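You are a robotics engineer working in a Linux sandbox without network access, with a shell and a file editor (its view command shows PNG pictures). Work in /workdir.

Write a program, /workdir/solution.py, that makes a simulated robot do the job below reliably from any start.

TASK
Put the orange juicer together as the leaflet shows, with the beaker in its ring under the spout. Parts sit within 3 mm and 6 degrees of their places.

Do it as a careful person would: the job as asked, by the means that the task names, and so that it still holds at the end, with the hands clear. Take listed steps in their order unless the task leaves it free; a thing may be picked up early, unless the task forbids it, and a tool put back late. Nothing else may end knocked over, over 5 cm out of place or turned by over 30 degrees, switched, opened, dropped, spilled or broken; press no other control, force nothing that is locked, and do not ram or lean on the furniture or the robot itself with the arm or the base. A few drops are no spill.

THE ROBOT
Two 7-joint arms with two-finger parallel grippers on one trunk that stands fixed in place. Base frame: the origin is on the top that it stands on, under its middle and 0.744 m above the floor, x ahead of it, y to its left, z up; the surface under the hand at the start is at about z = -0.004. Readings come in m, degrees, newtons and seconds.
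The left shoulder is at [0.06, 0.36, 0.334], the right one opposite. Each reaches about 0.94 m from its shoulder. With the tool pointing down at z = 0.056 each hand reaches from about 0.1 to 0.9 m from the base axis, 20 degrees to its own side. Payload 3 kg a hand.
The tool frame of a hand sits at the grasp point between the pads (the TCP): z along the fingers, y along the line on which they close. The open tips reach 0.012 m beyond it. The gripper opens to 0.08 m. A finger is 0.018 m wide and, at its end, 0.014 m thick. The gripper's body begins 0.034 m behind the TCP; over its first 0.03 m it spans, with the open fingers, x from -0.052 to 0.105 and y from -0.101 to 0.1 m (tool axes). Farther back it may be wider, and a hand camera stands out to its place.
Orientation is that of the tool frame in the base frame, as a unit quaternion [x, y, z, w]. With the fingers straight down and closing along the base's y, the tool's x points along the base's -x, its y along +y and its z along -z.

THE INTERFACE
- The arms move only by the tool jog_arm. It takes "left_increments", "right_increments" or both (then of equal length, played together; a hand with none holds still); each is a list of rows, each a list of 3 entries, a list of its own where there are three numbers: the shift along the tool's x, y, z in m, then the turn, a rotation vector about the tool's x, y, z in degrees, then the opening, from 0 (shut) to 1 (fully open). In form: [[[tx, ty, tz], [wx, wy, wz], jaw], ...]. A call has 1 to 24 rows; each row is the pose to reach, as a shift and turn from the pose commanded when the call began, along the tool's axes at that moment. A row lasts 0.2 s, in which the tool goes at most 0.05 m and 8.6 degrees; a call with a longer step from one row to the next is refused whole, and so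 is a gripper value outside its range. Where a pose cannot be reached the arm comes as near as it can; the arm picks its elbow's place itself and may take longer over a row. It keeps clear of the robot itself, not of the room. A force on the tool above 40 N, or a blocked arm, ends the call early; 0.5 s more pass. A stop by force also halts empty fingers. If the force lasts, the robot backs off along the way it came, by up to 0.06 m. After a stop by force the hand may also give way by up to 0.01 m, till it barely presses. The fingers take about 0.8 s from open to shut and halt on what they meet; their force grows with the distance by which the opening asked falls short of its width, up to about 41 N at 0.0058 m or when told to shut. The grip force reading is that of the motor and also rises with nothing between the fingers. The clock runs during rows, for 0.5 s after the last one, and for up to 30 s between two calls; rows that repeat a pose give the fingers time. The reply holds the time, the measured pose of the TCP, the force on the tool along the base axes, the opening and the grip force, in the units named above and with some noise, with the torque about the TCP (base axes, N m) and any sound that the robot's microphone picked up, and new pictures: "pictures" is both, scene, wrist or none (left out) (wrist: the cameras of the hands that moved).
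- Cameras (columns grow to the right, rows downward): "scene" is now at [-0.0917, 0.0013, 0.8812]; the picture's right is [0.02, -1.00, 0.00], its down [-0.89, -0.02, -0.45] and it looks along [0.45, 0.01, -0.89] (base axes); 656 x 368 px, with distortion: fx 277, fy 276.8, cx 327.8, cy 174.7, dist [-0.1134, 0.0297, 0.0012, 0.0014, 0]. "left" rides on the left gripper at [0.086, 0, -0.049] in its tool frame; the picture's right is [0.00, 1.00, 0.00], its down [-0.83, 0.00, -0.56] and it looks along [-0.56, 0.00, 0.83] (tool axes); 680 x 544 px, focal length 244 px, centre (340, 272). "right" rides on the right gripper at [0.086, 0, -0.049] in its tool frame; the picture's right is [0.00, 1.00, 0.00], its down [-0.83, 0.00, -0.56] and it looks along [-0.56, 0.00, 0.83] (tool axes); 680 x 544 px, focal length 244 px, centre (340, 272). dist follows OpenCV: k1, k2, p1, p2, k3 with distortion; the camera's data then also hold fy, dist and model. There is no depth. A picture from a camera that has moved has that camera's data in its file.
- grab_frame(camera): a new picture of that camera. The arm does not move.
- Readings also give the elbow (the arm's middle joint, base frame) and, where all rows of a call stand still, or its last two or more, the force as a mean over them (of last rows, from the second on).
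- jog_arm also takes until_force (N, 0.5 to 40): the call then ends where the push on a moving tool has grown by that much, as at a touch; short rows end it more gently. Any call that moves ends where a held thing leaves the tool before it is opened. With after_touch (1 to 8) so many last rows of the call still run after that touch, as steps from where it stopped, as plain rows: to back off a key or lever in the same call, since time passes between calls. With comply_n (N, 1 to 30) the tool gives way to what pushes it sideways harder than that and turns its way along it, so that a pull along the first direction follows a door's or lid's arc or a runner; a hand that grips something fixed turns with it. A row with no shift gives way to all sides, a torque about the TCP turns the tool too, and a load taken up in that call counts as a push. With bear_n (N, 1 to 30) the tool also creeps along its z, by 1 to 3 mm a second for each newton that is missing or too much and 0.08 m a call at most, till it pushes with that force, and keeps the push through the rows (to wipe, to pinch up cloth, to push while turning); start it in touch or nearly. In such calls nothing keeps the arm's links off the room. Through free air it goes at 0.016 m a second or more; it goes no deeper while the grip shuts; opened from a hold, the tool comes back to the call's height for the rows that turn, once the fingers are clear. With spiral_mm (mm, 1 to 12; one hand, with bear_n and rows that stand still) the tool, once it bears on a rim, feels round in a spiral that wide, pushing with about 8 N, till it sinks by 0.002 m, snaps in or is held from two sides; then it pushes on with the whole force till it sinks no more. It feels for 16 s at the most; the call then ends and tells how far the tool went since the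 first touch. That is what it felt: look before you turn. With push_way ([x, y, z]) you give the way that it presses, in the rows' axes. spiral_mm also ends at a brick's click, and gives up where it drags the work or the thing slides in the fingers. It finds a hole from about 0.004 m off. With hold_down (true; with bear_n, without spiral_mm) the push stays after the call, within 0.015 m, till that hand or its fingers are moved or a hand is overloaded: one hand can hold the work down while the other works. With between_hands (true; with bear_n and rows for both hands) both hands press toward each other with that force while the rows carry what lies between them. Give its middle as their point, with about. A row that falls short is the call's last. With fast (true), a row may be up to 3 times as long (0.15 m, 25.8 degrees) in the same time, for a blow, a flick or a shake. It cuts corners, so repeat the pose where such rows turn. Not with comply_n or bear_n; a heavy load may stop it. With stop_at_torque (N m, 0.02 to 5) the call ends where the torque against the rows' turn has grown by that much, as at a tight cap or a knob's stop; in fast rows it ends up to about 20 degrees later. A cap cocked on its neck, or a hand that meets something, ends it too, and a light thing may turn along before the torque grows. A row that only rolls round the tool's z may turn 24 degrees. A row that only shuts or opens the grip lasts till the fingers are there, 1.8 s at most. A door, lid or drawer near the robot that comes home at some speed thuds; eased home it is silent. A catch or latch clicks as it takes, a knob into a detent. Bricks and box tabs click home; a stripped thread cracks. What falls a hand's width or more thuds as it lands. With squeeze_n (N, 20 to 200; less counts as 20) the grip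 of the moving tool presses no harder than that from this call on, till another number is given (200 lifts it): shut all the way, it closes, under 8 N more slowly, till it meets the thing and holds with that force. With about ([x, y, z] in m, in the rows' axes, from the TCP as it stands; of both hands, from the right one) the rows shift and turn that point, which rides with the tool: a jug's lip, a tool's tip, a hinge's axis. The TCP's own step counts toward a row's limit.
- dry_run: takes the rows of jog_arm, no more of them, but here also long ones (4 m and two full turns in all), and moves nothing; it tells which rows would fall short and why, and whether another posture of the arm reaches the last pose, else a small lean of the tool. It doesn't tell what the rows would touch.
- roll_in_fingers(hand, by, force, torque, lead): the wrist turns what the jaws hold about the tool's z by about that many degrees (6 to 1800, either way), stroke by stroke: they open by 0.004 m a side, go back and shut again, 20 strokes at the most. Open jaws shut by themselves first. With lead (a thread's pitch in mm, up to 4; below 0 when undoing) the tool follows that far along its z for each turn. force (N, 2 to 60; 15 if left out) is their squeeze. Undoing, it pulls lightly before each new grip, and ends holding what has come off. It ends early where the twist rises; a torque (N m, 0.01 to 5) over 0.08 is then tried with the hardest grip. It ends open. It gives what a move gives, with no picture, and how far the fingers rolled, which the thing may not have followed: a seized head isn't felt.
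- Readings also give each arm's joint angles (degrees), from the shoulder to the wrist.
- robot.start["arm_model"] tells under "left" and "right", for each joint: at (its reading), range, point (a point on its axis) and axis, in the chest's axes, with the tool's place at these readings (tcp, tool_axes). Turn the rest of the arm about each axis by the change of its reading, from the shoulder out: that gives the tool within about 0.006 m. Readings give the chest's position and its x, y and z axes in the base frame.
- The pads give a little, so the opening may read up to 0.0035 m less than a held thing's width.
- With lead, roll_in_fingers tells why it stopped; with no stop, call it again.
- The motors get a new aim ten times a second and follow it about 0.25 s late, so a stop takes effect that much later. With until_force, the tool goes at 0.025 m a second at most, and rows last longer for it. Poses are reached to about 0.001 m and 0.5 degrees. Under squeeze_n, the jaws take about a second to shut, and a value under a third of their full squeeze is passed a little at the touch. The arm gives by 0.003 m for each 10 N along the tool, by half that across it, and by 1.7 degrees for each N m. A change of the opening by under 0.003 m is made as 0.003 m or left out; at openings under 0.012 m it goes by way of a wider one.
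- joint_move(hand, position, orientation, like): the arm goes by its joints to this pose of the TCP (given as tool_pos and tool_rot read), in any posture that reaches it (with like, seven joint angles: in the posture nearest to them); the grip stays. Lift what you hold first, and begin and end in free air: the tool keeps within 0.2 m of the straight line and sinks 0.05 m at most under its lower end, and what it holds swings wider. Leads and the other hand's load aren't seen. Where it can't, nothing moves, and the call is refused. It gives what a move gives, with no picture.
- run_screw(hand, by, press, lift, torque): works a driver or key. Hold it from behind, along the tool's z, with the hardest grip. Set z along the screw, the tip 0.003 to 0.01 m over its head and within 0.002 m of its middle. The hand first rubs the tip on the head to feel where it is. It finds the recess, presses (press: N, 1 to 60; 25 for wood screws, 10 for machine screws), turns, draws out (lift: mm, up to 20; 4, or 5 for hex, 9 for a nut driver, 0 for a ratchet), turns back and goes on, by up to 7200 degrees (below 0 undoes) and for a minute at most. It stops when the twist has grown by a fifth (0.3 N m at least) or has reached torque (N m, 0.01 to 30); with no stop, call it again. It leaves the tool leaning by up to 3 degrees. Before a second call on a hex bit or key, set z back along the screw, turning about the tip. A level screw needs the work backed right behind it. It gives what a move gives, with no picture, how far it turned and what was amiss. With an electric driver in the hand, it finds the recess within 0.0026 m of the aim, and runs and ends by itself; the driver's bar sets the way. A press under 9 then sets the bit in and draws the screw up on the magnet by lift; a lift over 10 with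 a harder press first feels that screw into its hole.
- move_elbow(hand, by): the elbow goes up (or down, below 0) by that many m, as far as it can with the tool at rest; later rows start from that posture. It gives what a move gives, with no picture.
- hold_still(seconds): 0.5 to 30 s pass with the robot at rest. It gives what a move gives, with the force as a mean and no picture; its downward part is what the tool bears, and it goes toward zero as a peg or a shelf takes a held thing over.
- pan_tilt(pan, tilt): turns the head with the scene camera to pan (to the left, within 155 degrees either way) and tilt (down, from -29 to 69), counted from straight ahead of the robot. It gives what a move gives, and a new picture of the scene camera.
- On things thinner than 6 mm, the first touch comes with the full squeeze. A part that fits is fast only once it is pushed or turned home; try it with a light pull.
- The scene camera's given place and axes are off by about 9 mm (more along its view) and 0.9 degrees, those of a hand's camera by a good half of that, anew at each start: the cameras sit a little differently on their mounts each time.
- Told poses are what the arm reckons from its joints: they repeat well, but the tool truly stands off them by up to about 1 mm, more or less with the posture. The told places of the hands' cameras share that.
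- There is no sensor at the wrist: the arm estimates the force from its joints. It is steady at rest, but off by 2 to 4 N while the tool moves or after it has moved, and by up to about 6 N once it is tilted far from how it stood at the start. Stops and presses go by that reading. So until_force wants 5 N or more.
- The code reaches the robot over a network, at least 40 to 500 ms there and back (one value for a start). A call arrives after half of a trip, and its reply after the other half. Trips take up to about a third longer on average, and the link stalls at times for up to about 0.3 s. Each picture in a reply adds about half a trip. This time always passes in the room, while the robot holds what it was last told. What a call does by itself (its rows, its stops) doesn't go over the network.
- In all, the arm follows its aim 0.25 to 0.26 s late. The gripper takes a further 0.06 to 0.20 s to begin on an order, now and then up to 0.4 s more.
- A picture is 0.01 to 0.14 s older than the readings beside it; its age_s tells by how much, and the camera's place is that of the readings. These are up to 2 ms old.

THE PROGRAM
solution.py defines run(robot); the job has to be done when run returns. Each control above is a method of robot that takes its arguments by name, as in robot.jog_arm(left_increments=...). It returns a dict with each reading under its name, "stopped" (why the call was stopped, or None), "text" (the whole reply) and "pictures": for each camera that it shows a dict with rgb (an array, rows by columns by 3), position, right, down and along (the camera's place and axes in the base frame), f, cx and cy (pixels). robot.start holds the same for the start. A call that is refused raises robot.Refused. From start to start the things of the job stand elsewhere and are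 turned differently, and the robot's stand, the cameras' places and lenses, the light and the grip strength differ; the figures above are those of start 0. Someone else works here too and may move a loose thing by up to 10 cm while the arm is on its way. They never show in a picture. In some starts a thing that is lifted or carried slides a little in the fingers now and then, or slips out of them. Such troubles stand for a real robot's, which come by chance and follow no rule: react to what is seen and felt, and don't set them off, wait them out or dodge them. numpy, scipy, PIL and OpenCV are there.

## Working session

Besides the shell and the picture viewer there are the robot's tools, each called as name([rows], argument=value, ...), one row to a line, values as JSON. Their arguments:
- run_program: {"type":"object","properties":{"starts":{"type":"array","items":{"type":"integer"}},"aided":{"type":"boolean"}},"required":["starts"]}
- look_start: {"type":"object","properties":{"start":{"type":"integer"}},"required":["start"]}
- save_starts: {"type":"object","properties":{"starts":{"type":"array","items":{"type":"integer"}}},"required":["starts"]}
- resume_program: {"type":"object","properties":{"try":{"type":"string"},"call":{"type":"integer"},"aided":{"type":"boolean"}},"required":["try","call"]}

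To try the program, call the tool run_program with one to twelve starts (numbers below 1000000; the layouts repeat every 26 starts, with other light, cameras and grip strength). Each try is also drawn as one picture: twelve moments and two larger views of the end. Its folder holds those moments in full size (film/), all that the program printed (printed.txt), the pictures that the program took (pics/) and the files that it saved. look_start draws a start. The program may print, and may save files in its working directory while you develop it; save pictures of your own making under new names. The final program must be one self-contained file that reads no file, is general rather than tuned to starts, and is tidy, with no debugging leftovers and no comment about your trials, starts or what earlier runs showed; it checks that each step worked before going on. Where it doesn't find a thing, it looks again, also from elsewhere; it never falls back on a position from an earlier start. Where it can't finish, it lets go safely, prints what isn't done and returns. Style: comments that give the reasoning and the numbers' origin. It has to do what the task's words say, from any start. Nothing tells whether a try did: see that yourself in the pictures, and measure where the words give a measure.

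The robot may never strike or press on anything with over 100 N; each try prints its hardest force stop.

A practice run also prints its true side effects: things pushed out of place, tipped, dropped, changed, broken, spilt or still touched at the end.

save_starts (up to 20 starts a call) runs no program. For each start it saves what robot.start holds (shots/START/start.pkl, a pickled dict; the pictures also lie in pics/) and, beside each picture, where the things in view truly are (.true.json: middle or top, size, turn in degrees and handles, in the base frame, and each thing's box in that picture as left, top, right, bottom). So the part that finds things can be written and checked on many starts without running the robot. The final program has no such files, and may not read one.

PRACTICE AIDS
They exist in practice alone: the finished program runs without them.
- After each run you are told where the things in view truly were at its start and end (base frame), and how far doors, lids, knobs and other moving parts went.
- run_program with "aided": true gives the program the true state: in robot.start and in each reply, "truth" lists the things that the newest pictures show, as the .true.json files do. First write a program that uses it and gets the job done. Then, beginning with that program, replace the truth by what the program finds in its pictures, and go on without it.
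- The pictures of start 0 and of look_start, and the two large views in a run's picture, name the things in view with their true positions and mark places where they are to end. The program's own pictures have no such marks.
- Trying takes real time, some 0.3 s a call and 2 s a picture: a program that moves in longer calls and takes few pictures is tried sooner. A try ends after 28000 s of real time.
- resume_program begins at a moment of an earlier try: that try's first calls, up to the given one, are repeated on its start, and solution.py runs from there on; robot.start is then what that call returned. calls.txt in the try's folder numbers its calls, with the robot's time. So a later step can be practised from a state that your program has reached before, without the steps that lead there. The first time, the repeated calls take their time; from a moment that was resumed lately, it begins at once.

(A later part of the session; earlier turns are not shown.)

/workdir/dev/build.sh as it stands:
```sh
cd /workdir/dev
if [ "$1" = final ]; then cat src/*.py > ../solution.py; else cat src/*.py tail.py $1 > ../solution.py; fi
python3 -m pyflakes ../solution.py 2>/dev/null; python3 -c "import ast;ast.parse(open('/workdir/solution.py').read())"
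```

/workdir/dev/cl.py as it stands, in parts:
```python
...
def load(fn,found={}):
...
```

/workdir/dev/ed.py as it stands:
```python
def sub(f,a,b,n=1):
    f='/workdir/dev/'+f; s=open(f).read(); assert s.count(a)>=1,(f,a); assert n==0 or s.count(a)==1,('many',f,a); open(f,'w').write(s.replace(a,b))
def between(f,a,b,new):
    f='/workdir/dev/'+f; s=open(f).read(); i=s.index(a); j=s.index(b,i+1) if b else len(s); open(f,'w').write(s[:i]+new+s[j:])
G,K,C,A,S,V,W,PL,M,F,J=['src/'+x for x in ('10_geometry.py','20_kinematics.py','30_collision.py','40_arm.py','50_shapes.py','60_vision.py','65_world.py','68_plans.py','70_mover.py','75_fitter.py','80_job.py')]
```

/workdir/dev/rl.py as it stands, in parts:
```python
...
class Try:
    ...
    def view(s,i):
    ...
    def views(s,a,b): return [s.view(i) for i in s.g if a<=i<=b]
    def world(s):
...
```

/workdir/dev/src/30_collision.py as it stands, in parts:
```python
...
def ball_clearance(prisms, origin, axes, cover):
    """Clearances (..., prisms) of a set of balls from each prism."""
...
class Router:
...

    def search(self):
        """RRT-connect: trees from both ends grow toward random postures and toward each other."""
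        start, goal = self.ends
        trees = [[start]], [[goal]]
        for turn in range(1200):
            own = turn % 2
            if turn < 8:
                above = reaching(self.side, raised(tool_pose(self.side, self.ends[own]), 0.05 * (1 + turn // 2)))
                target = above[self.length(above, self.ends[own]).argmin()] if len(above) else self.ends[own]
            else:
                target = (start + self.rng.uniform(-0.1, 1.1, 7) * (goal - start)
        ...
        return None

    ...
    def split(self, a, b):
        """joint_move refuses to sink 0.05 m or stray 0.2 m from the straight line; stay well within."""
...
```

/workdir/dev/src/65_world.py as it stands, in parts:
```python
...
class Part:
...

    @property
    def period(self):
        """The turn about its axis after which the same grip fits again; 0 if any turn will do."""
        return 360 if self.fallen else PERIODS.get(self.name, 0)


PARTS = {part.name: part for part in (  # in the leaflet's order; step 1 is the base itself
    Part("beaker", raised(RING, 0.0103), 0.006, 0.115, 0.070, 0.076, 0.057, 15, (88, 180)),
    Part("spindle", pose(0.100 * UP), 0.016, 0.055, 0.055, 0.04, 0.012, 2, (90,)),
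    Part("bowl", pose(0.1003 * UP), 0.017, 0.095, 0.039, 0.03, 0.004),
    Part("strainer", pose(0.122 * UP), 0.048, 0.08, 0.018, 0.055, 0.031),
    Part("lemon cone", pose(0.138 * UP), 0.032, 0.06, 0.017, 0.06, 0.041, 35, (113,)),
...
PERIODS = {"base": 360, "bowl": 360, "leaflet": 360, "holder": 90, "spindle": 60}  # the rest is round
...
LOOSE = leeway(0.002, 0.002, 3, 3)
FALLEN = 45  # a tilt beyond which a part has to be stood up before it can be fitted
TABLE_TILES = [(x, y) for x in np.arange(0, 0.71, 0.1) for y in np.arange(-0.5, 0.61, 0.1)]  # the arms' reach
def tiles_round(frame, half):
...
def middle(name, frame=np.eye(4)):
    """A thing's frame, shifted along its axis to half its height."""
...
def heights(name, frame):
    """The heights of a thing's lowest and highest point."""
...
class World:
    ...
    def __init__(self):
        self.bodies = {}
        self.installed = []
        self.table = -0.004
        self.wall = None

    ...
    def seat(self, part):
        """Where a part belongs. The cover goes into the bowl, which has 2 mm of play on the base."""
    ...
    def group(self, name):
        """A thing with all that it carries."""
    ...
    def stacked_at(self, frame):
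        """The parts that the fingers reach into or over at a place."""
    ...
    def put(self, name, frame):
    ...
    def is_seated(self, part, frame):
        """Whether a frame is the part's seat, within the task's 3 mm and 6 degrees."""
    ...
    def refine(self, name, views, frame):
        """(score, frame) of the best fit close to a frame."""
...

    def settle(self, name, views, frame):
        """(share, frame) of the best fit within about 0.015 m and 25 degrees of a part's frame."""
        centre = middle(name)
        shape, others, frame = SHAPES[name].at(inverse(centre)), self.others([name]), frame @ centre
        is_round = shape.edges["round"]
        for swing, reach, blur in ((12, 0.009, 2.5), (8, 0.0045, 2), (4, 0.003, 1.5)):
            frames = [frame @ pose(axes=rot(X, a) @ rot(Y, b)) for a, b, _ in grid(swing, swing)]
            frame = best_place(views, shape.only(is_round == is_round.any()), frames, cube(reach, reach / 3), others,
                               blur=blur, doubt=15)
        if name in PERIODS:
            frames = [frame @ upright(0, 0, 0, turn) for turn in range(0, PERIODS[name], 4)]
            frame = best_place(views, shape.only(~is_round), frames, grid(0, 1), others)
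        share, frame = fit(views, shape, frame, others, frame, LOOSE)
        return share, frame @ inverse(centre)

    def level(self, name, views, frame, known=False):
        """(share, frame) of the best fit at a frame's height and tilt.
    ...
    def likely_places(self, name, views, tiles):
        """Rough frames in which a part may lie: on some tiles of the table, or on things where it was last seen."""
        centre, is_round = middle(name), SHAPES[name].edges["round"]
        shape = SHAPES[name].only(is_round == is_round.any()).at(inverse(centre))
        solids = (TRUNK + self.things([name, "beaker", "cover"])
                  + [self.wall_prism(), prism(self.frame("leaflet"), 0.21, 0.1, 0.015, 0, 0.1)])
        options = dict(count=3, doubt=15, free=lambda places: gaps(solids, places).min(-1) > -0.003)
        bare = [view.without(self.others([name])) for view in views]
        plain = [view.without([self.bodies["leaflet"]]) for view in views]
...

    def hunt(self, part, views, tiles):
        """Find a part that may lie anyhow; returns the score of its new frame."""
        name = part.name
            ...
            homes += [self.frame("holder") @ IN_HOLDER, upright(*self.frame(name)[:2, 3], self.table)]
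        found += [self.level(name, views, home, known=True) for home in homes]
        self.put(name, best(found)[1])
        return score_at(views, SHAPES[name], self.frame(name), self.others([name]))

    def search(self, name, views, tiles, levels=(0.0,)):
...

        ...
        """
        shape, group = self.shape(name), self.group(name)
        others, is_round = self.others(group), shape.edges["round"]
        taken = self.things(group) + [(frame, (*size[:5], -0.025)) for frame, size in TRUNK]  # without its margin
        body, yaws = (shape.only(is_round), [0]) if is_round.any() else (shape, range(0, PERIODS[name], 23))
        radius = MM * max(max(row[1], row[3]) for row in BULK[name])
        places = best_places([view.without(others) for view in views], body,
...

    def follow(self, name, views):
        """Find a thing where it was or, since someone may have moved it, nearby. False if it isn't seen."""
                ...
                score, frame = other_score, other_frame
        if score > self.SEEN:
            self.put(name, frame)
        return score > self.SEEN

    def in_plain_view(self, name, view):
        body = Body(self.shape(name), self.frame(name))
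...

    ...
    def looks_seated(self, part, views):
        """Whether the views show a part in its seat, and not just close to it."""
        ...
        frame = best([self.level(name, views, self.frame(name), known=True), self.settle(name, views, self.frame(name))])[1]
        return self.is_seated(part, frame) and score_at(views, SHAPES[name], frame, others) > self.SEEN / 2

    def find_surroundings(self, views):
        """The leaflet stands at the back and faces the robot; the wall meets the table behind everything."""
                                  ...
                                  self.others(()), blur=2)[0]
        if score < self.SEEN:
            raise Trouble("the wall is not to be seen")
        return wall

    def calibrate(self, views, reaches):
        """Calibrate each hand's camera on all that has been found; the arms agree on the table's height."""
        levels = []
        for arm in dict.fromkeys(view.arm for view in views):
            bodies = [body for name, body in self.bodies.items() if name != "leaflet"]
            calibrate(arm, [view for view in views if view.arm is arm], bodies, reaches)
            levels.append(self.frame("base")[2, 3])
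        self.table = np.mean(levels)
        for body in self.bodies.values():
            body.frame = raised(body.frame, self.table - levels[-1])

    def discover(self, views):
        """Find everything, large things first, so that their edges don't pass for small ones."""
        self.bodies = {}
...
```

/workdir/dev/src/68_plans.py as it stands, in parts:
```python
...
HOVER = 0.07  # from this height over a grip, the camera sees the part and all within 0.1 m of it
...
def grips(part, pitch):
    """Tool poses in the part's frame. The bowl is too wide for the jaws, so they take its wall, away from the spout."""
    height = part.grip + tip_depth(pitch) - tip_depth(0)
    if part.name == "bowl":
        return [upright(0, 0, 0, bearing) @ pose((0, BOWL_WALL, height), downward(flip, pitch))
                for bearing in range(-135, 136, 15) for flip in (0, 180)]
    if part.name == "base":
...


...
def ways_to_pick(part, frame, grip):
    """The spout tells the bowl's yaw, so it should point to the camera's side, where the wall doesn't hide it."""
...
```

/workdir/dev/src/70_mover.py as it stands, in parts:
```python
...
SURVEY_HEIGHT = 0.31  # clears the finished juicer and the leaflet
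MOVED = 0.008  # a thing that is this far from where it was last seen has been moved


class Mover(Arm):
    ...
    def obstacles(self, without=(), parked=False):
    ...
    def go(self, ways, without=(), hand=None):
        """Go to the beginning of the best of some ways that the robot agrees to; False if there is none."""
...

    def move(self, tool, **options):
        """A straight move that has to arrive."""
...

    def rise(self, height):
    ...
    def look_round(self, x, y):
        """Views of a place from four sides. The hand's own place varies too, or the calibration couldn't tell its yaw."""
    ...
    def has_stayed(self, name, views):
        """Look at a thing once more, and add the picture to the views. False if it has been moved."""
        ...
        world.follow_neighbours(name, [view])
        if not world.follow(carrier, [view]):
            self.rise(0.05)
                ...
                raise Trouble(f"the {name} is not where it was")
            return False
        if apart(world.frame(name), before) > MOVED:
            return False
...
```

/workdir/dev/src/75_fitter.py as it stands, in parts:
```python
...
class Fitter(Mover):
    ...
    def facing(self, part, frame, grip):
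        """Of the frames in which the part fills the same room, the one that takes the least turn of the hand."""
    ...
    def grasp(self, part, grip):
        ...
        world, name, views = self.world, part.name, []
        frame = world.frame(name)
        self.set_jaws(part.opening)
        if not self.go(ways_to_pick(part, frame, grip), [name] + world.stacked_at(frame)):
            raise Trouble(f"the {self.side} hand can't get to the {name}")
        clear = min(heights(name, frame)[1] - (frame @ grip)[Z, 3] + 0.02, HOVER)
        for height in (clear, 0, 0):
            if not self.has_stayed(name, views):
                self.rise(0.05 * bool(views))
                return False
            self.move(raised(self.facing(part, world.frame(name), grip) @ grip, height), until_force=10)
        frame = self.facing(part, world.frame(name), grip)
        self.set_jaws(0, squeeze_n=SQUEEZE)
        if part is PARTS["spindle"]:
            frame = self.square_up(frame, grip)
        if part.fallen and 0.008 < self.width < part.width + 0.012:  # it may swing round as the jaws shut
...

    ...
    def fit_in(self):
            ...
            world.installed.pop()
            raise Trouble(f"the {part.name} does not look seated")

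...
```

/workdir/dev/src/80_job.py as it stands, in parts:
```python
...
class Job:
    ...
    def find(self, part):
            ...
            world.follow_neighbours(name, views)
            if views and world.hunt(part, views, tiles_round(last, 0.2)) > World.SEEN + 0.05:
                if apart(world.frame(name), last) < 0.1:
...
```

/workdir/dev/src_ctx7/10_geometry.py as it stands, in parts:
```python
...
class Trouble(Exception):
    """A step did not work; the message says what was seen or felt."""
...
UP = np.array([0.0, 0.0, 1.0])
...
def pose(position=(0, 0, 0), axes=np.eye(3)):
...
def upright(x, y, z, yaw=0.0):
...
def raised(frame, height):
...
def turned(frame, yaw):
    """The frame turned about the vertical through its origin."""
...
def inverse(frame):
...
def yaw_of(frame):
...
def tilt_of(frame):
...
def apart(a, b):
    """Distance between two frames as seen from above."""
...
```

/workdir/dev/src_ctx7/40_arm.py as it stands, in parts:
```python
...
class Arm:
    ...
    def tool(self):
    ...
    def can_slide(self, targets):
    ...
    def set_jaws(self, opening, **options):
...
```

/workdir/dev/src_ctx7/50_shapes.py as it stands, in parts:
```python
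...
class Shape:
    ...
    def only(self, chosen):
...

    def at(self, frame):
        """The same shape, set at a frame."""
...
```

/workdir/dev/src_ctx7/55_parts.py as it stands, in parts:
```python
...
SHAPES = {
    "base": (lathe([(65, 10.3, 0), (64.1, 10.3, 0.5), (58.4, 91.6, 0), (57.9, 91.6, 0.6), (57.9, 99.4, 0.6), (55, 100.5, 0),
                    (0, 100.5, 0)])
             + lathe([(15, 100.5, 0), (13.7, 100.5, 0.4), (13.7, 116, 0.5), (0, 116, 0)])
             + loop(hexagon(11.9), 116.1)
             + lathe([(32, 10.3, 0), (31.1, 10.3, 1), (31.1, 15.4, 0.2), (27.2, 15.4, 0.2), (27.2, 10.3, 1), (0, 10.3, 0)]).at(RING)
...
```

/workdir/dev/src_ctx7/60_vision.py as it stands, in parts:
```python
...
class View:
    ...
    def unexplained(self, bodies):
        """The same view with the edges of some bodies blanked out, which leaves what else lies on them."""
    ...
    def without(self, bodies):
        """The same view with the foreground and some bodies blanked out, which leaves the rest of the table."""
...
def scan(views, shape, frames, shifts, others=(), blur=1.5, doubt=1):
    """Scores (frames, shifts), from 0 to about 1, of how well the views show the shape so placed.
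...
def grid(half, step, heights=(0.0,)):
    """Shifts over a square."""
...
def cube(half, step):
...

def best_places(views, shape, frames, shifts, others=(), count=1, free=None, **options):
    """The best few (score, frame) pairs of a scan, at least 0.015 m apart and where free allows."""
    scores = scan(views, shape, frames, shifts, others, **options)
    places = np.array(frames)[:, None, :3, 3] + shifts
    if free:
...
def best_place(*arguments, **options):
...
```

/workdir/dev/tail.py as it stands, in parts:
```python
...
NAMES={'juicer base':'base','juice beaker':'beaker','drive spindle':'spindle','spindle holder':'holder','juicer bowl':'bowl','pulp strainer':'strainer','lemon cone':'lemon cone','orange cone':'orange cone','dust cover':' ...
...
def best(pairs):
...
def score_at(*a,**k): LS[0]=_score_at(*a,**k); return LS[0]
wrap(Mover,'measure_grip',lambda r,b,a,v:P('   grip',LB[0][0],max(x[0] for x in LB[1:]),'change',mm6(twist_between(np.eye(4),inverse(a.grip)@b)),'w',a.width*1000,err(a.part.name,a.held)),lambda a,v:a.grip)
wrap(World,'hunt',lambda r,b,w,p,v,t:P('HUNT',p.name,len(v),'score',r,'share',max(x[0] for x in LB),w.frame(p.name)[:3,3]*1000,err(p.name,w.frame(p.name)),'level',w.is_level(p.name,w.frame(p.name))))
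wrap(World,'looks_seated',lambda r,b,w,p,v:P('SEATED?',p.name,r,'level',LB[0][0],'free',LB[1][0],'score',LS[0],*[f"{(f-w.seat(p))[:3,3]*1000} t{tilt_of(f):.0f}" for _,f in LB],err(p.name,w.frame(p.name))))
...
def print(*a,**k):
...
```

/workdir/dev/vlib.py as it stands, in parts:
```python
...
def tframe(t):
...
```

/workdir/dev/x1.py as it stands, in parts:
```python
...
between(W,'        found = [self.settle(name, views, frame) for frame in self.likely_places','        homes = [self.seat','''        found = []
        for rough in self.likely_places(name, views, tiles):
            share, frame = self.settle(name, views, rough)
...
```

```bash
cd /workdir/dev && cat > x2.py <<'EOF'
from ed import *
# bowl facets
sub(PL,"for bearing in range(-135, 136, 15) for flip","for bearing in np.arange(-127.5, 128, 15) for flip")
sub(PL,'''    """Tool poses in the part's frame. The bowl is too wide for the jaws, so they take its wall, away from the spout."""''','''    """Tool poses in the part's frame.

    The bowl is too wide for the jaws, so they take its wall, away from the spout. That wall has
    24 flats, and the pads go on the middle of one: from a corner they would creep along it.
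    """''')
sub(W,"0.039, 0.03, 0.004)","0.039, 0.03, 0.0035)")
# ghosts
sub(V,'''def best_places(views, shape, frames, shifts, others=(), count=1, free=None, **options):
    """The best few (score, frame) pairs of a scan, at least 0.015 m apart and where free allows."""
    scores = scan(views, shape, frames, shifts, others, **options)
''','''def best_places(views, shape, frames, shifts, others=(), count=1, free=None, absent=None, **options):
    """The best few (score, frame) pairs of a scan, at least 0.015 m apart.

    Only places that free allows count, and they lose where the shape called absent shows too.
    """
    scores = scan(views, shape, frames, shifts, others, **options)
    if absent:
        scores -= 0.7 * np.maximum(scan(views, absent, frames, shifts, others, **options), 0)
''')
sub(W,'''        bare = [view.without(self.others([name]))''','''        if name == "spindle":  # any long straight edge looks like it, but goes on beyond its ends
            options["absent"] = shape.at(pose(0.08 * UP)) + shape.at(pose(-0.08 * UP))
        bare = [view.without(self.others([name]))''')
sub(W,"for rough in self.likely_places(name, views, tiles):","for rough in [self.frame(name)] + self.likely_places(name, views, tiles):")
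between(W,"        self.put(name, best(found)[1])","    def search(",'''        share, frame = best(found)
        self.put(name, frame)
        self.glimpsed.discard(name)
        return max(share, score_at(views, SHAPES[name], frame, self.others([name]))) > self.SEEN + 0.05

''')
sub(W,'''returns the score of its new frame."""''','''False if even the best place is doubtful."""''')
sub(W,"found += [self.level(name, views, home, known=True) for home in homes]","found += [self.level(name, views, self.spun(name, views, home), known=True) for home in homes]")
sub(J,"if views and world.hunt(part, views, tiles_round(last, 0.2)) > World.SEEN + 0.05:","if views and world.hunt(part, views, tiles_round(last, 0.2)):")
sub(W,'''        if name in PERIODS:
            frames = [frame @ upright(0, 0, 0, turn) for turn in range(0, PERIODS[name], 4)]
            frame = best_place(views, shape.only(~is_round), frames, grid(0, 1), others)
''','''        frame = self.spun(name, views, frame @ inverse(centre)) @ centre
''')
sub(W,'''            if name in PERIODS:
                frames = [turned(frame, yaw) for yaw in range(0, PERIODS[name], 3)]
                frame = best_place(views, shape.only(~is_round), frames, grid(0, 1), others)
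            found.append(self.refine(name, views, frame))
''','''            found.append(self.refine(name, views, self.spun(name, views, frame)))
''')
sub(W,'''    def settle(self''','''    def spun(self, name, views, frame):
        """The frame, turned about its own axis till what isn't round about the thing fits best."""
        if name not in PERIODS:
            return frame
        frames = [frame @ upright(0, 0, 0, turn) for turn in range(0, PERIODS[name], 3)]
        return best_place(views, self.shape(name).marks, frames, grid(0, 1), self.others(self.group(name)))

    def settle(self''')
sub(S,'''    def at(self, frame):''','''    @property
    def marks(self):
        """The pieces that tell its yaw."""
        return self.only(~self.edges["round"])

    @property
    def core(self):
        """The round pieces, if it has any; they can be found without knowing its yaw."""
        return self.only(self.edges["round"] == self.edges["round"].any())

    def at(self, frame):''')
sub(W,'''        is_round = shape.edges["round"]
        for swing''','''        for swing''')
sub(W,'''shape.only(is_round == is_round.any()), frames, cube(reach, reach / 3), others,
                               blur=blur''','''shape.core, frames, cube(reach, reach / 3), others, blur=blur''')
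sub(W,'''        centre, is_round = middle(name), SHAPES[name].edges["round"]
        shape = SHAPES[name].only(is_round == is_round.any()).at(inverse(centre))
''','''        centre = middle(name)
        shape = SHAPES[name].core.at(inverse(centre))
''')
sub(W,'''        shape, group = self.shape(name), self.group(name)
        others, is_round = self.others(group), shape.edges["round"]
''','''        body, group = self.shape(name).core, self.group(name)
        others = self.others(group)
''')
sub(W,'''        body, yaws = (shape.only(is_round), [0]) if is_round.any() else (shape, range(0, PERIODS[name], 23))
''','''        yaws = [0] if body.edges["round"].any() else range(0, PERIODS[name], 23)
''')
# glimpsed
sub(W,'''        self.installed = []
''','''        self.installed = []
        self.glimpsed = set()  # things that have been moved, and whose yaw has yet to be seen from all round
''')
between(W,"        if score > self.SEEN:\n            self.put(name, frame)","    def in_plain_view",'''        if score < self.SEEN:
            return False
        if name in PERIODS and apart(frame, self.frame(name)) > MOVED:
            self.glimpsed.add(name)
        self.put(name, frame)
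        return True

    def find_again(self, name, views):
        """Search views from all round for an upright thing that has been moved. False if it isn't seen."""
        score, frame = self.search(name, views, tiles_round(self.frame(name), 0.2))
        if score < self.SEEN:
            return False
        self.glimpsed.discard(name)
        self.put(name, frame)
        return True

''')
sub(M,'MOVED = 0.008  # a thing that is this far from where it was last seen has been moved\n','')
sub(W,'FALLEN = 45 ','MOVED = 0.008  # a thing that is this far from where it was last seen has been moved\nFALLEN = 45 ')
between(M,"        if not world.follow(carrier, [view]):","            return False\n        if apart",'''        if not world.follow(carrier, [view]) or carrier in world.glimpsed:
            self.rise(0.05)
            may_have_fallen = carrier in PARTS
            if may_have_fallen or not world.find_again(carrier, self.look_round(*world.frame(name)[:2, 3])):
                raise Trouble(f"the {name} is not where it was")
''')
between(W,"        return self.is_seated(part, frame) and score_at","    def find_surroundings",'''        if name == "bowl" and score_at(views, SHAPES[name].marks, frame, others) < self.SEEN:  # its spout
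            return False
        return self.is_seated(part, frame) and score_at(views, SHAPES[name], frame, others) > self.SEEN / 2

''')
sub(F,'''does not look seated''','''is not plainly seen in its seat''')
# the way down is checked again
between(F,"        frame = world.frame(name)\n        self.set_jaws(part.opening)","        self.set_jaws(0, squeeze_n",'''        frame = world.frame(name)
        reached = [name] + world.stacked_at(frame)
        self.set_jaws(part.opening)
        if not self.go(ways_to_pick(part, frame, grip), reached):
            raise Trouble(f"the {self.side} hand can't get to the {name}")
        clear = min(heights(name, frame)[1] - (frame @ grip)[Z, 3] + 0.02, HOVER)
        for height in (clear, 0, 0):
            stayed = self.has_stayed(name, views)
            frame = self.facing(part, world.frame(name), grip)
            if not (stayed and self.has_room_at(frame @ grip, reached)):
                self.rise(0.05 * (height == 0))
                return False
            self.move(raised(frame @ grip, height), until_force=10)
''')
sub(M,'''    def move(self, tool''','''    def has_room_at(self, tool, without):
        """Whether a way that was planned from afar is still open, now that its end has been seen from close by."""
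        gap = ball_clearance(self.obstacles(without), tool[:3, 3], tool[:3, :3], self.balls).min()
        return gap > 0 and self.can_slide([tool])

    def move(self, tool''')
EOF
PYTHONPATH=. python3 x2.py && sed -i "s/'score',r,'share'/r,'score',LS[0],'share'/" tail.py && cat > t4.py <<'EOF'
from rl import *
T=Try('029_start136'); W=T.world(); W.put('beaker',W.seat(PARTS['beaker'])); W.installed.append('beaker')
for a,b,last in ((105,114,(0.348,0.298)),(161,170,(0.5,0.05)),(179,189,(0.7,0)),(219,229,(0.7,0)),(199,209,(0.7,0.04))):
    W.put('spindle',upright(*last,W.table)); t0=time.process_time()
    LB=[]; _b=best
    V=T.views(a,b); U=[v.unexplained(W.others(['spindle'])) for v in V]
    print([(tuple((middle('spindle',f)[:2,3]*1000).round().astype(int).tolist())) for f in W.likely_places('spindle',U,tiles_round(W.frame('spindle'),0.2))[6:9]],round(time.process_time()-t0))
    r=W.hunt(PARTS['spindle'],V,tiles_round(W.frame('spindle'),0.2)); print(r,middle('spindle',W.frame('spindle'))[:3,3]*1000,tilt_of(W.frame('spindle')))
T=Try('029_start134'); W=T.world()
for n in ('beaker','spindle','bowl'): W.put(n,W.seat(PARTS[n])); W.installed.append(n)
v=[T.view(145)]; W.follow('base',v); o=W.others(['bowl']); print(W.looks_seated(PARTS['bowl'],v),score_at([v[0].unexplained(o)],SHAPES['bowl'].marks,W.frame('bowl'),o))
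EOF
OMP_NUM_THREADS=1 python3 t4.py
```

```text
[(336, 242), (280, 378), (332, 258)] 19
True [334.73 243.5   20.93] 70.4394849433471
[(700, -78), (740, -6), (740, -134)] 18
True [702.24 -79.5    6.65] 89.99999999092194
[(700, -80), (736, 12), (744, -152)] 19
True [700.19 -78.47   6.65] 90.00000000289373
[(700, -80), (736, 12), (744, -152)] 19
True [700.15 -78.47   6.65] 90.00000000589463
[(700, -80), (744, -152), (744, -168)] 18
True [701.5  -78.62   6.65] 89.99999998325033
False -0.13944931795671878
```

```bash
cd /workdir/dev && sh build.sh && cat > chk.py <<'EOF'
# end state of aided tries from the last truths
from rl import *
for d in sorted(glob.glob('/workdir/runs/'+sys.argv[1]+'*')):
    L=pickle.load(open(d+'/log.pkl','rb')); T={}
    for c,a,r in L:
        if c=='grab_frame':
            T.update({NAMES[t['name']]:t for t in r.get('truth',[]) if t['name'] in NAMES})
    if 'base' not in T: continue
    b=tframe(T['base']); out=[]
    for n,p in PARTS.items():
        if n not in T: out.append(n[:3]+' ?'); continue
        m=inverse(b@p.seat)@tframe(T[n]); e=np.linalg.norm(m[:3,3])*1000
        out.append(f"{n[:3]} {e:.1f}"+(f" y{yaw_of(m):.0f}" if n=='bowl' else '')+(f" t{T[n]['tilt']}" if T[n]['tilt'] else '')+('!!' if e>2.6 else ''))
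    print(d.split('/')[-1],', '.join(out))
EOF
python3 chk.py 029
```

```text
029_start130 bea 1.2, spi 0.4, bow 1.9 y0, str 1.4, lem 1.1, ora 1.7, cov 2.0
029_start131 bea 1.9, spi 0.6, bow 0.7 y1, str 1.1, lem 0.6, ora 0.6, cov 1.5
029_start132 bea 1.3, spi 0.8, bow 0.7 y-1, str 0.3, lem 0.3, ora 1.2, cov 1.3
029_start133 bea 2.0, spi 0.2 t1, bow 0.8 y-1, str 0.2, lem 1.2, ora 2.2, cov 1.5
029_start134 bea 1.7, spi 0.0, bow 0.8 y-124, str 1.0, lem 0.0, ora 1.4, cov 1.0
029_start135 bea 1.3, spi 0.5 t1, bow 1.1 y-1, str 0.5, lem 1.3, ora 2.2, cov 1.1
029_start136 bea 0.8, spi 452.3 t90!!, bow 365.8 y-162!!, str 326.3!!, lem 247.4!!, ora 286.5!!, cov 461.7!!
029_start137 bea 1.4, spi 1.1 t1, bow 2.0 y2, str 1.9, lem 1.1, ora 1.9, cov 2.1
029_start138 bea 1.2, spi 0.1, bow 0.9 y0, str 0.1, lem 0.1, ora 0.1, cov 1.0
029_start139 bea 0.9, spi 0.7, bow 0.6 y-1, str 1.2, lem 1.2, ora 2.0, cov 2.0
029_start140 bea 0.7, spi 0.3, bow 1.0 y-1, str 0.3, lem 0.3, ora 0.9, cov 1.1
029_start141 bea 0.4, spi 0.7, bow 0.6 y1, str 1.2, lem 0.7, ora 1.2, cov 1.2
```

run_program(starts=[134,142,143,144,145,146,147,148,149,150,151,155], aided=true)

```text
start 134: the program ran to its end; ended at 504 s after 308 calls; force stops 0; side effects: none; picture: runs/030_start134/film.png
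truly, at the start (base frame, m): juicer base middle [0.399, 0.016, 0.056], turned 13.0 degrees; juice beaker middle [0.19, -0.175, 0.036], turned 64.0 degrees; drive spindle middle [0.176, 0.112, 0.038], turned -109.0 degrees; juicer bowl middle [0.344, 0.317, 0.021], turned -129.0 degrees; pulp strainer middle [0.284, -0.349, 0.006], turned -90.0 degrees; lemon cone middle [0.089, 0.208, 0.02], turned -39.0 degrees; orange cone middle [0.561, -0.053, 0.025], turned -12.0 degrees; dust cover middle [0.541, -0.348, 0.042], turned -92.0 degrees; leaflet middle [0.571, 0.286, 0.131], turned -85.0 degrees
truly, at the end (base frame, m): juicer base middle [0.399, 0.016, 0.056], turned 13.0 degrees; juice beaker middle [0.416, -0.052, 0.046], turned -108.0 degrees; drive spindle middle [0.39, 0.055, 0.133], turned -109.0 degrees; juicer bowl middle [0.395, 0.04, 0.121], turned 14.0 degrees; pulp strainer middle [0.391, 0.056, 0.128], turned -178.0 degrees; lemon cone middle [0.39, 0.055, 0.158], turned -52.0 degrees; orange cone middle [0.39, 0.056, 0.166], turned 24.0 degrees; dust cover middle [0.391, 0.055, 0.18], turned -38.0 degrees
The beaker is in its place.
The spindle is in its place.
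The bowl is in its place.
The strainer is in its place.
The lemon cone is in its place.
The orange cone is in its place.
The cover is in its place.
The juicer is put together.

start 142: the program ran to its end; ended at 595 s after 347 calls; force stops 0; side effects: none; picture: runs/030_start142/film.png
truly, at the start (base frame, m): juicer base middle [0.378, -0.018, 0.057], turned 169.0 degrees; juice beaker middle [0.546, -0.1, 0.037], turned 5.0 degrees; drive spindle middle [0.169, 0.016, 0.039], turned -75.0 degrees; juicer bowl middle [0.37, 0.251, 0.022], turned -65.0 degrees; pulp strainer middle [0.253, -0.449, 0.007], turned -3.0 degrees; lemon cone middle [0.132, 0.204, 0.021], turned 174.0 degrees; orange cone middle [0.397, -0.205, 0.026], turned 161.0 degrees; dust cover middle [0.56, -0.396, 0.043], turned -21.0 degrees; leaflet middle [0.599, 0.172, 0.132], turned -94.0 degrees
truly, at the end (base frame, m): juicer base middle [0.378, -0.018, 0.057], turned 169.0 degrees; juice beaker middle [0.392, 0.05, 0.047], turned -143.0 degrees; drive spindle middle [0.371, -0.058, 0.134], turned -70.0 degrees; juicer bowl middle [0.374, -0.043, 0.122], turned 169.0 degrees; pulp strainer middle [0.371, -0.058, 0.129], turned 24.0 degrees; orange cone middle [0.371, -0.058, 0.167], turned -103.0 degrees; dust cover middle [0.371, -0.057, 0.181], turned 36.0 degrees
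The beaker is in its place.
The spindle is in its place.
The bowl is in its place.
The strainer is in its place.
The lemon cone is in its place.
The orange cone is in its place.
Trying again: the cover slipped out of the fingers.
The cover is in its place.
The juicer is put together.

start 143: the program ran to its end; ended at 518 s after 315 calls; force stops 0; side effects: none; picture: runs/030_start143/film.png
truly, at the start (base frame, m): juicer base middle [0.509, -0.035, 0.052], turned -101.0 degrees; juice beaker middle [0.296, -0.018, 0.032], turned -109.0 degrees; drive spindle middle [0.246, 0.14, 0.034], turned -125.0 degrees; juicer bowl middle [0.265, 0.323, 0.017], turned -111.0 degrees; pulp strainer middle [0.228, -0.305, 0.002], turned -162.0 degrees; lemon cone middle [0.386, 0.139, 0.016], turned -20.0 degrees; orange cone middle [0.118, -0.058, 0.021], turned -60.0 degrees; dust cover middle [0.593, -0.247, 0.038], turned 140.0 degrees; leaflet middle [0.564, 0.322, 0.127], turned -90.0 degrees
truly, at the end (base frame, m): juicer base middle [0.509, -0.035, 0.052], turned -101.0 degrees; juice beaker middle [0.442, -0.022, 0.042], turned -70.0 degrees; juicer bowl middle [0.534, -0.039, 0.117], turned -101.0 degrees; pulp strainer middle [0.549, -0.043, 0.124], turned -52.0 degrees; orange cone middle [0.55, -0.043, 0.162], turned 88.0 degrees; dust cover middle [0.549, -0.042, 0.176], turned 124.0 degrees
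The beaker is in its place.
The spindle is in its place.
The bowl is in its place.
The strainer is in its place.
The lemon cone is in its place.
The orange cone is in its place.
The cover is in its place.
The juicer is put together.

start 144: the program ran to its end; ended at 489 s after 298 calls; force stops 0; side effects: none; picture: runs/030_start144/film.png
truly, at the start (base frame, m): juicer base middle [0.383, 0.221, 0.05], turned 175.0 degrees; juice beaker middle [0.299, -0.02, 0.03], turned 120.0 degrees; drive spindle middle [0.256, 0.176, 0.032], turned -99.0 degrees; juicer bowl middle [0.319, 0.493, 0.015], turned -12.0 degrees; pulp strainer middle [0.247, -0.301, 0.0], turned -84.0 degrees; lemon cone middle [0.154, 0.221, 0.014], turned -17.0 degrees; orange cone middle [0.443, -0.097, 0.019], turned -179.0 degrees; dust cover middle [0.509, -0.265, 0.036], turned -119.0 degrees; leaflet middle [0.612, 0.298, 0.125], turned -93.0 degrees; spindle holder middle [0.256, 0.176, 0.004], turned -99.0 degrees
truly, at the end (base frame, m): juicer base middle [0.383, 0.221, 0.05], turned 175.0 degrees; juice beaker middle [0.39, 0.291, 0.04], turned -178.0 degrees; drive spindle middle [0.379, 0.182, 0.127], turned -126.0 degrees; juicer bowl middle [0.381, 0.198, 0.115], turned 175.0 degrees; pulp strainer middle [0.38, 0.182, 0.122], turned -51.0 degrees; lemon cone middle [0.38, 0.182, 0.152], turned 174.0 degrees; orange cone middle [0.38, 0.183, 0.16], turned -151.0 degrees; dust cover middle [0.38, 0.183, 0.174], turned -74.0 degrees
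The beaker is in its place.
The spindle is in its place.
The bowl is in its place.
The strainer is in its place.
The lemon cone is in its place.
The orange cone is in its place.
The cover is in its place.
The juicer is put together.

start 145: the program ran to its end; ended at 709 s after 466 calls; force stops 0; side effects: none; picture: runs/030_start145/film.png
truly, at the start (base frame, m): juicer base middle [0.338, 0.073, 0.049], turned 93.0 degrees; juice beaker middle [0.101, -0.073, 0.028], turned 50.0 degrees; drive spindle middle [0.152, 0.106, 0.031], turned -89.0 degrees; juicer bowl middle [0.331, 0.406, 0.013], turned 39.0 degrees; pulp strainer middle [0.142, -0.224, -0.001], turned 96.0 degrees; lemon cone middle [0.421, 0.212, 0.012], turned 144.0 degrees; orange cone middle [0.213, -0.097, 0.018], turned -129.0 degrees; dust cover middle [0.456, -0.224, 0.035], turned 23.0 degrees; leaflet middle [0.615, 0.305, 0.123], turned -96.0 degrees
truly, at the end (base frame, m): juicer base middle [0.338, 0.073, 0.049], turned 93.0 degrees; juice beaker middle [0.407, 0.076, 0.038], turned 64.0 degrees; juicer bowl middle [0.311, 0.073, 0.113], turned 93.0 degrees; pulp strainer middle [0.297, 0.072, 0.121], turned 173.0 degrees; orange cone middle [0.296, 0.072, 0.159], turned 139.0 degrees; dust cover middle [0.297, 0.072, 0.173], turned -173.0 degrees
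The beaker is in its place.
The spindle is in its place.
Trying again: the bowl slipped out of the fingers.
The bowl is in its place.
The strainer stays 0.046 m over its seat.
The strainer stays 0.015 m over its seat.
The strainer stays 0.048 m over its seat.
Trying again: the strainer does not go in.
The strainer is in its place.
The lemon cone is in its place.
The orange cone is in its place.
The cover is in its place.
The juicer is put together.

start 146: the program ran to its end; ended at 688 s after 387 calls; force stops 0; side effects: none; picture: runs/030_start146/film.png
truly, at the start (base frame, m): juicer base middle [0.3, 0.039, 0.052], turned 94.0 degrees; juice beaker middle [0.437, -0.127, 0.031], turned -109.0 degrees; drive spindle middle [0.253, 0.166, 0.034], turned -78.0 degrees; juicer bowl middle [0.277, 0.353, 0.016], turned -168.0 degrees; pulp strainer middle [0.165, -0.16, 0.002], turned 8.0 degrees; lemon cone middle [0.36, 0.204, 0.015], turned 3.0 degrees; orange cone middle [0.334, -0.124, 0.021], turned 59.0 degrees; dust cover middle [0.417, -0.405, 0.038], turned 28.0 degrees; leaflet middle [0.551, 0.299, 0.126], turned -90.0 degrees
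truly, at the end (base frame, m): juicer base middle [0.3, 0.039, 0.052], turned 94.0 degrees; juice beaker middle [0.37, 0.044, 0.041], turned -89.0 degrees; juicer bowl middle [0.275, 0.038, 0.116], turned 94.0 degrees; pulp strainer middle [0.26, 0.037, 0.124], turned -48.0 degrees; orange cone middle [0.259, 0.037, 0.162], turned 25.0 degrees; dust cover middle [0.26, 0.038, 0.176], turned 160.0 degrees
The beaker is in its place.
The spindle is in its place.
Trying again: the bowl is not plainly seen in its seat.
The bowl is in its place.
The strainer is in its place.
The lemon cone is in its place.
Trying again: the orange cone is not plainly seen in its seat.
The orange cone is in its place.
The cover is in its place.
The juicer is put together.

start 147: the program ran to its end; ended at 745 s after 402 calls; force stops 0; side effects: none; picture: runs/030_start147/film.png
truly, at the start (base frame, m): juicer base middle [0.39, -0.01, 0.053], turned -92.0 degrees; juice beaker middle [0.163, 0.045, 0.033], turned -131.0 degrees; drive spindle middle [0.2, 0.17, 0.035], turned -86.0 degrees; juicer bowl middle [0.412, 0.293, 0.018], turned -2.0 degrees; pulp strainer middle [0.19, -0.19, 0.003], turned -43.0 degrees; lemon cone middle [0.18, 0.254, 0.017], turned -15.0 degrees; orange cone middle [0.417, 0.141, 0.022], turned 145.0 degrees; dust cover middle [0.489, -0.204, 0.039], turned 83.0 degrees; leaflet middle [0.613, 0.29, 0.128], turned -92.0 degrees
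truly, at the end (base frame, m): juicer base middle [0.39, -0.01, 0.053], turned -92.0 degrees; juice beaker middle [0.321, -0.009, 0.043], turned -20.0 degrees; juicer bowl middle [0.414, -0.011, 0.118], turned -92.0 degrees; pulp strainer middle [0.43, -0.012, 0.125], turned 26.0 degrees; orange cone middle [0.431, -0.012, 0.163], turned -177.0 degrees; dust cover middle [0.429, -0.012, 0.177], turned 79.0 degrees
Trying again: the beaker slipped out of the fingers.
The beaker is in its place.
The spindle is in its place.
The bowl is in its place.
Trying again: the strainer slipped out of the fingers.
The strainer is in its place.
The lemon cone is in its place.
The orange cone is in its place.
The cover is in its place.
The juicer is put together.

start 148: the program ran to its end; ended at 413 s after 297 calls; force stops 0; side effects: none; picture: runs/030_start148/film.png
truly, at the start (base frame, m): juicer base middle [0.267, 0.121, 0.053], turned 82.0 degrees; juice beaker middle [0.443, -0.043, 0.033], turned -143.0 degrees; drive spindle middle [0.249, 0.277, 0.035], turned -105.0 degrees; juicer bowl middle [0.38, 0.521, 0.018], turned 116.0 degrees; pulp strainer middle [0.189, -0.141, 0.003], turned 11.0 degrees; lemon cone middle [0.464, 0.168, 0.017], turned -174.0 degrees; orange cone middle [0.529, 0.081, 0.022], turned -96.0 degrees; dust cover middle [0.498, -0.252, 0.039], turned 62.0 degrees; leaflet middle [0.638, 0.416, 0.128], turned -91.0 degrees; spindle holder middle [0.249, 0.277, 0.007], turned -105.0 degrees
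truly, at the end (base frame, m): juicer base middle [0.267, 0.121, 0.053], turned 82.0 degrees; juice beaker middle [0.335, 0.112, 0.043], turned -144.0 degrees; drive spindle middle [0.227, 0.127, 0.13], turned 140.0 degrees; juicer bowl middle [0.242, 0.125, 0.118], turned 83.0 degrees; pulp strainer middle [0.226, 0.127, 0.125], turned 0.0 degrees; orange cone middle [0.225, 0.128, 0.163], turned -70.0 degrees; dust cover middle [0.227, 0.127, 0.177], turned 130.0 degrees
The beaker is in its place.
The spindle is in its place.
The bowl is in its place.
The strainer is in its place.
The lemon cone is in its place.
The orange cone is in its place.
The cover is in its place.
The juicer is put together.

start 149: the program ran to its end; ended at 567 s after 325 calls; force stops 0; side effects: none; picture: runs/030_start149/film.png
truly, at the start (base frame, m): juicer base middle [0.368, 0.148, 0.057], turned 81.0 degrees; juice beaker middle [0.343, 0.006, 0.037], turned -167.0 degrees; drive spindle middle [0.35, 0.27, 0.039], turned -97.0 degrees; juicer bowl middle [0.303, 0.443, 0.022], turned 73.0 degrees; pulp strainer middle [0.053, -0.148, 0.007], turned -88.0 degrees; lemon cone middle [0.185, 0.031, 0.021], turned 69.0 degrees; orange cone middle [0.201, 0.282, 0.026], turned -128.0 degrees; dust cover middle [0.364, -0.205, 0.043], turned -139.0 degrees; leaflet middle [0.573, 0.454, 0.132], turned -106.0 degrees; spindle holder middle [0.35, 0.27, 0.011], turned -97.0 degrees
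truly, at the end (base frame, m): juicer base middle [0.368, 0.148, 0.057], turned 81.0 degrees; juice beaker middle [0.436, 0.138, 0.047], turned 57.0 degrees; juicer bowl middle [0.344, 0.151, 0.122], turned 82.0 degrees; pulp strainer middle [0.328, 0.154, 0.129], turned -165.0 degrees; orange cone middle [0.328, 0.154, 0.167], turned -144.0 degrees; dust cover middle [0.329, 0.154, 0.181], turned 77.0 degrees
The beaker is in its place.
The spindle is in its place.
The bowl is in its place.
The strainer is in its place.
The lemon cone is in its place.
The orange cone is in its place.
The cover is in its place.
The juicer is put together.

start 150: the program ran to its end; ended at 498 s after 320 calls; force stops 0; side effects: none; picture: runs/030_start150/film.png
truly, at the start (base frame, m): juicer base middle [0.307, 0.092, 0.051], turned 88.0 degrees; juice beaker middle [0.392, 0.287, 0.03], turned 111.0 degrees; drive spindle middle [0.263, 0.218, 0.033], turned -94.0 degrees; juicer bowl middle [0.356, 0.439, 0.015], turned 75.0 degrees; pulp strainer middle [0.148, -0.187, 0.001], turned -42.0 degrees; lemon cone middle [0.172, 0.234, 0.014], turned 17.0 degrees; orange cone middle [0.251, -0.045, 0.02], turned -82.0 degrees; dust cover middle [0.416, -0.271, 0.037], turned -70.0 degrees; leaflet middle [0.59, 0.38, 0.125], turned -94.0 degrees; spindle holder middle [0.263, 0.218, 0.005], turned -94.0 degrees
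truly, at the end (base frame, m): juicer base middle [0.307, 0.092, 0.051], turned 88.0 degrees; juice beaker middle [0.377, 0.089, 0.04], turned -61.0 degrees; drive spindle middle [0.267, 0.093, 0.128], turned -156.0 degrees; juicer bowl middle [0.284, 0.093, 0.115], turned 88.0 degrees; pulp strainer middle [0.268, 0.094, 0.123], turned 168.0 degrees; orange cone middle [0.268, 0.094, 0.161], turned -30.0 degrees; dust cover middle [0.268, 0.093, 0.175], turned -25.0 degrees
The beaker is in its place.
The spindle is in its place.
The bowl is in its place.
The strainer is in its place.
The lemon cone is in its place.
The orange cone is in its place.
The cover is in its place.
The juicer is put together.

start 151: the program ran to its end; ended at 873 s after 305 calls; force stops 0; side effects: none; picture: runs/030_start151/film.png
truly, at the start (base frame, m): juicer base middle [0.227, 0.063, 0.058], turned 84.0 degrees; juice beaker middle [0.244, -0.123, 0.037], turned -15.0 degrees; drive spindle middle [0.263, 0.241, 0.04], turned -91.0 degrees; juicer bowl middle [0.272, 0.395, 0.022], turned -164.0 degrees; pulp strainer middle [0.092, -0.186, 0.008], turned 129.0 degrees; lemon cone middle [0.346, 0.207, 0.021], turned 109.0 degrees; orange cone middle [0.468, 0.027, 0.027], turned -48.0 degrees; dust cover middle [0.409, -0.276, 0.044], turned 23.0 degrees; leaflet middle [0.528, 0.303, 0.133], turned -98.0 degrees; spindle holder middle [0.263, 0.241, 0.012], turned -91.0 degrees
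truly, at the end (base frame, m): juicer base middle [0.227, 0.063, 0.058], turned 84.0 degrees; juice beaker middle [0.258, -0.02, 0.033], turned -1.0 degrees; drive spindle middle [0.263, 0.241, 0.04], turned -91.0 degrees; juicer bowl middle [0.272, 0.395, 0.022], turned -164.0 degrees; pulp strainer middle [0.092, -0.186, 0.008], turned 129.0 degrees; lemon cone middle [0.346, 0.207, 0.021], turned 109.0 degrees; orange cone middle [0.471, 0.037, 0.027], turned -46.0 degrees; dust cover middle [0.409, -0.276, 0.044], turned 23.0 degrees; cooling block middle [0.061, -0.73, 0.01], turned -96.0 degrees; drip grid middle [0.049, -0.855, 0.01], turned -96.0 degrees
Trying again: the beaker slipped out of the fingers.
Trying again: the beaker is not where it was.
Trying again: the beaker is not where it was.
Trying again: the beaker is not where it was.
Trying again: the beaker is not where it was.
Trying again: the beaker is not where it was.
Trying again: the beaker is not where it was.
Trying again: the right hand did not arrive: stopped in row 2 (right hand): the force on the tool changed by as much as was asked; the commanded pose now lies on the row's line, as far along as the tool got.
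Not done, since the beaker could not be fitted. Still to be fitted: beaker, spindle, bowl, strainer, lemon cone, orange cone, cover.

start 155: the program ran to its end; ended at 643 s after 333 calls; force stops 0; side effects: none; picture: runs/030_start155/film.png
truly, at the start (base frame, m): juicer base middle [0.21, 0.095, 0.05], turned 91.0 degrees; juice beaker middle [0.339, -0.146, 0.029], turned 57.0 degrees; drive spindle middle [0.343, 0.258, 0.032], turned -101.0 degrees; juicer bowl middle [0.309, 0.438, 0.014], turned -63.0 degrees; pulp strainer middle [0.304, -0.297, 0.0], turned 18.0 degrees; lemon cone middle [0.152, 0.254, 0.013], turned -53.0 degrees; orange cone middle [0.461, -0.088, 0.019], turned -149.0 degrees; dust cover middle [0.491, -0.328, 0.036], turned -176.0 degrees; leaflet middle [0.627, 0.369, 0.125], turned -95.0 degrees; spindle holder middle [0.343, 0.258, 0.004], turned -101.0 degrees
truly, at the end (base frame, m): juicer base middle [0.297, 0.047, 0.05], turned 91.0 degrees; juice beaker middle [0.367, 0.047, 0.039], turned -57.0 degrees; drive spindle middle [0.257, 0.046, 0.127], turned 31.0 degrees; juicer bowl middle [0.272, 0.046, 0.114], turned 91.0 degrees; pulp strainer middle [0.256, 0.046, 0.122], turned 66.0 degrees; lemon cone middle [0.257, 0.046, 0.151], turned 32.0 degrees; orange cone middle [0.257, 0.046, 0.16], turned -152.0 degrees; dust cover middle [0.257, 0.046, 0.174], turned -133.0 degrees
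The beaker is in its place.
The spindle is in its place.
The bowl is in its place.
The strainer is in its place.
The lemon cone is in its place.
The orange cone is in its place.
The cover is in its place.
The juicer is put together.
```

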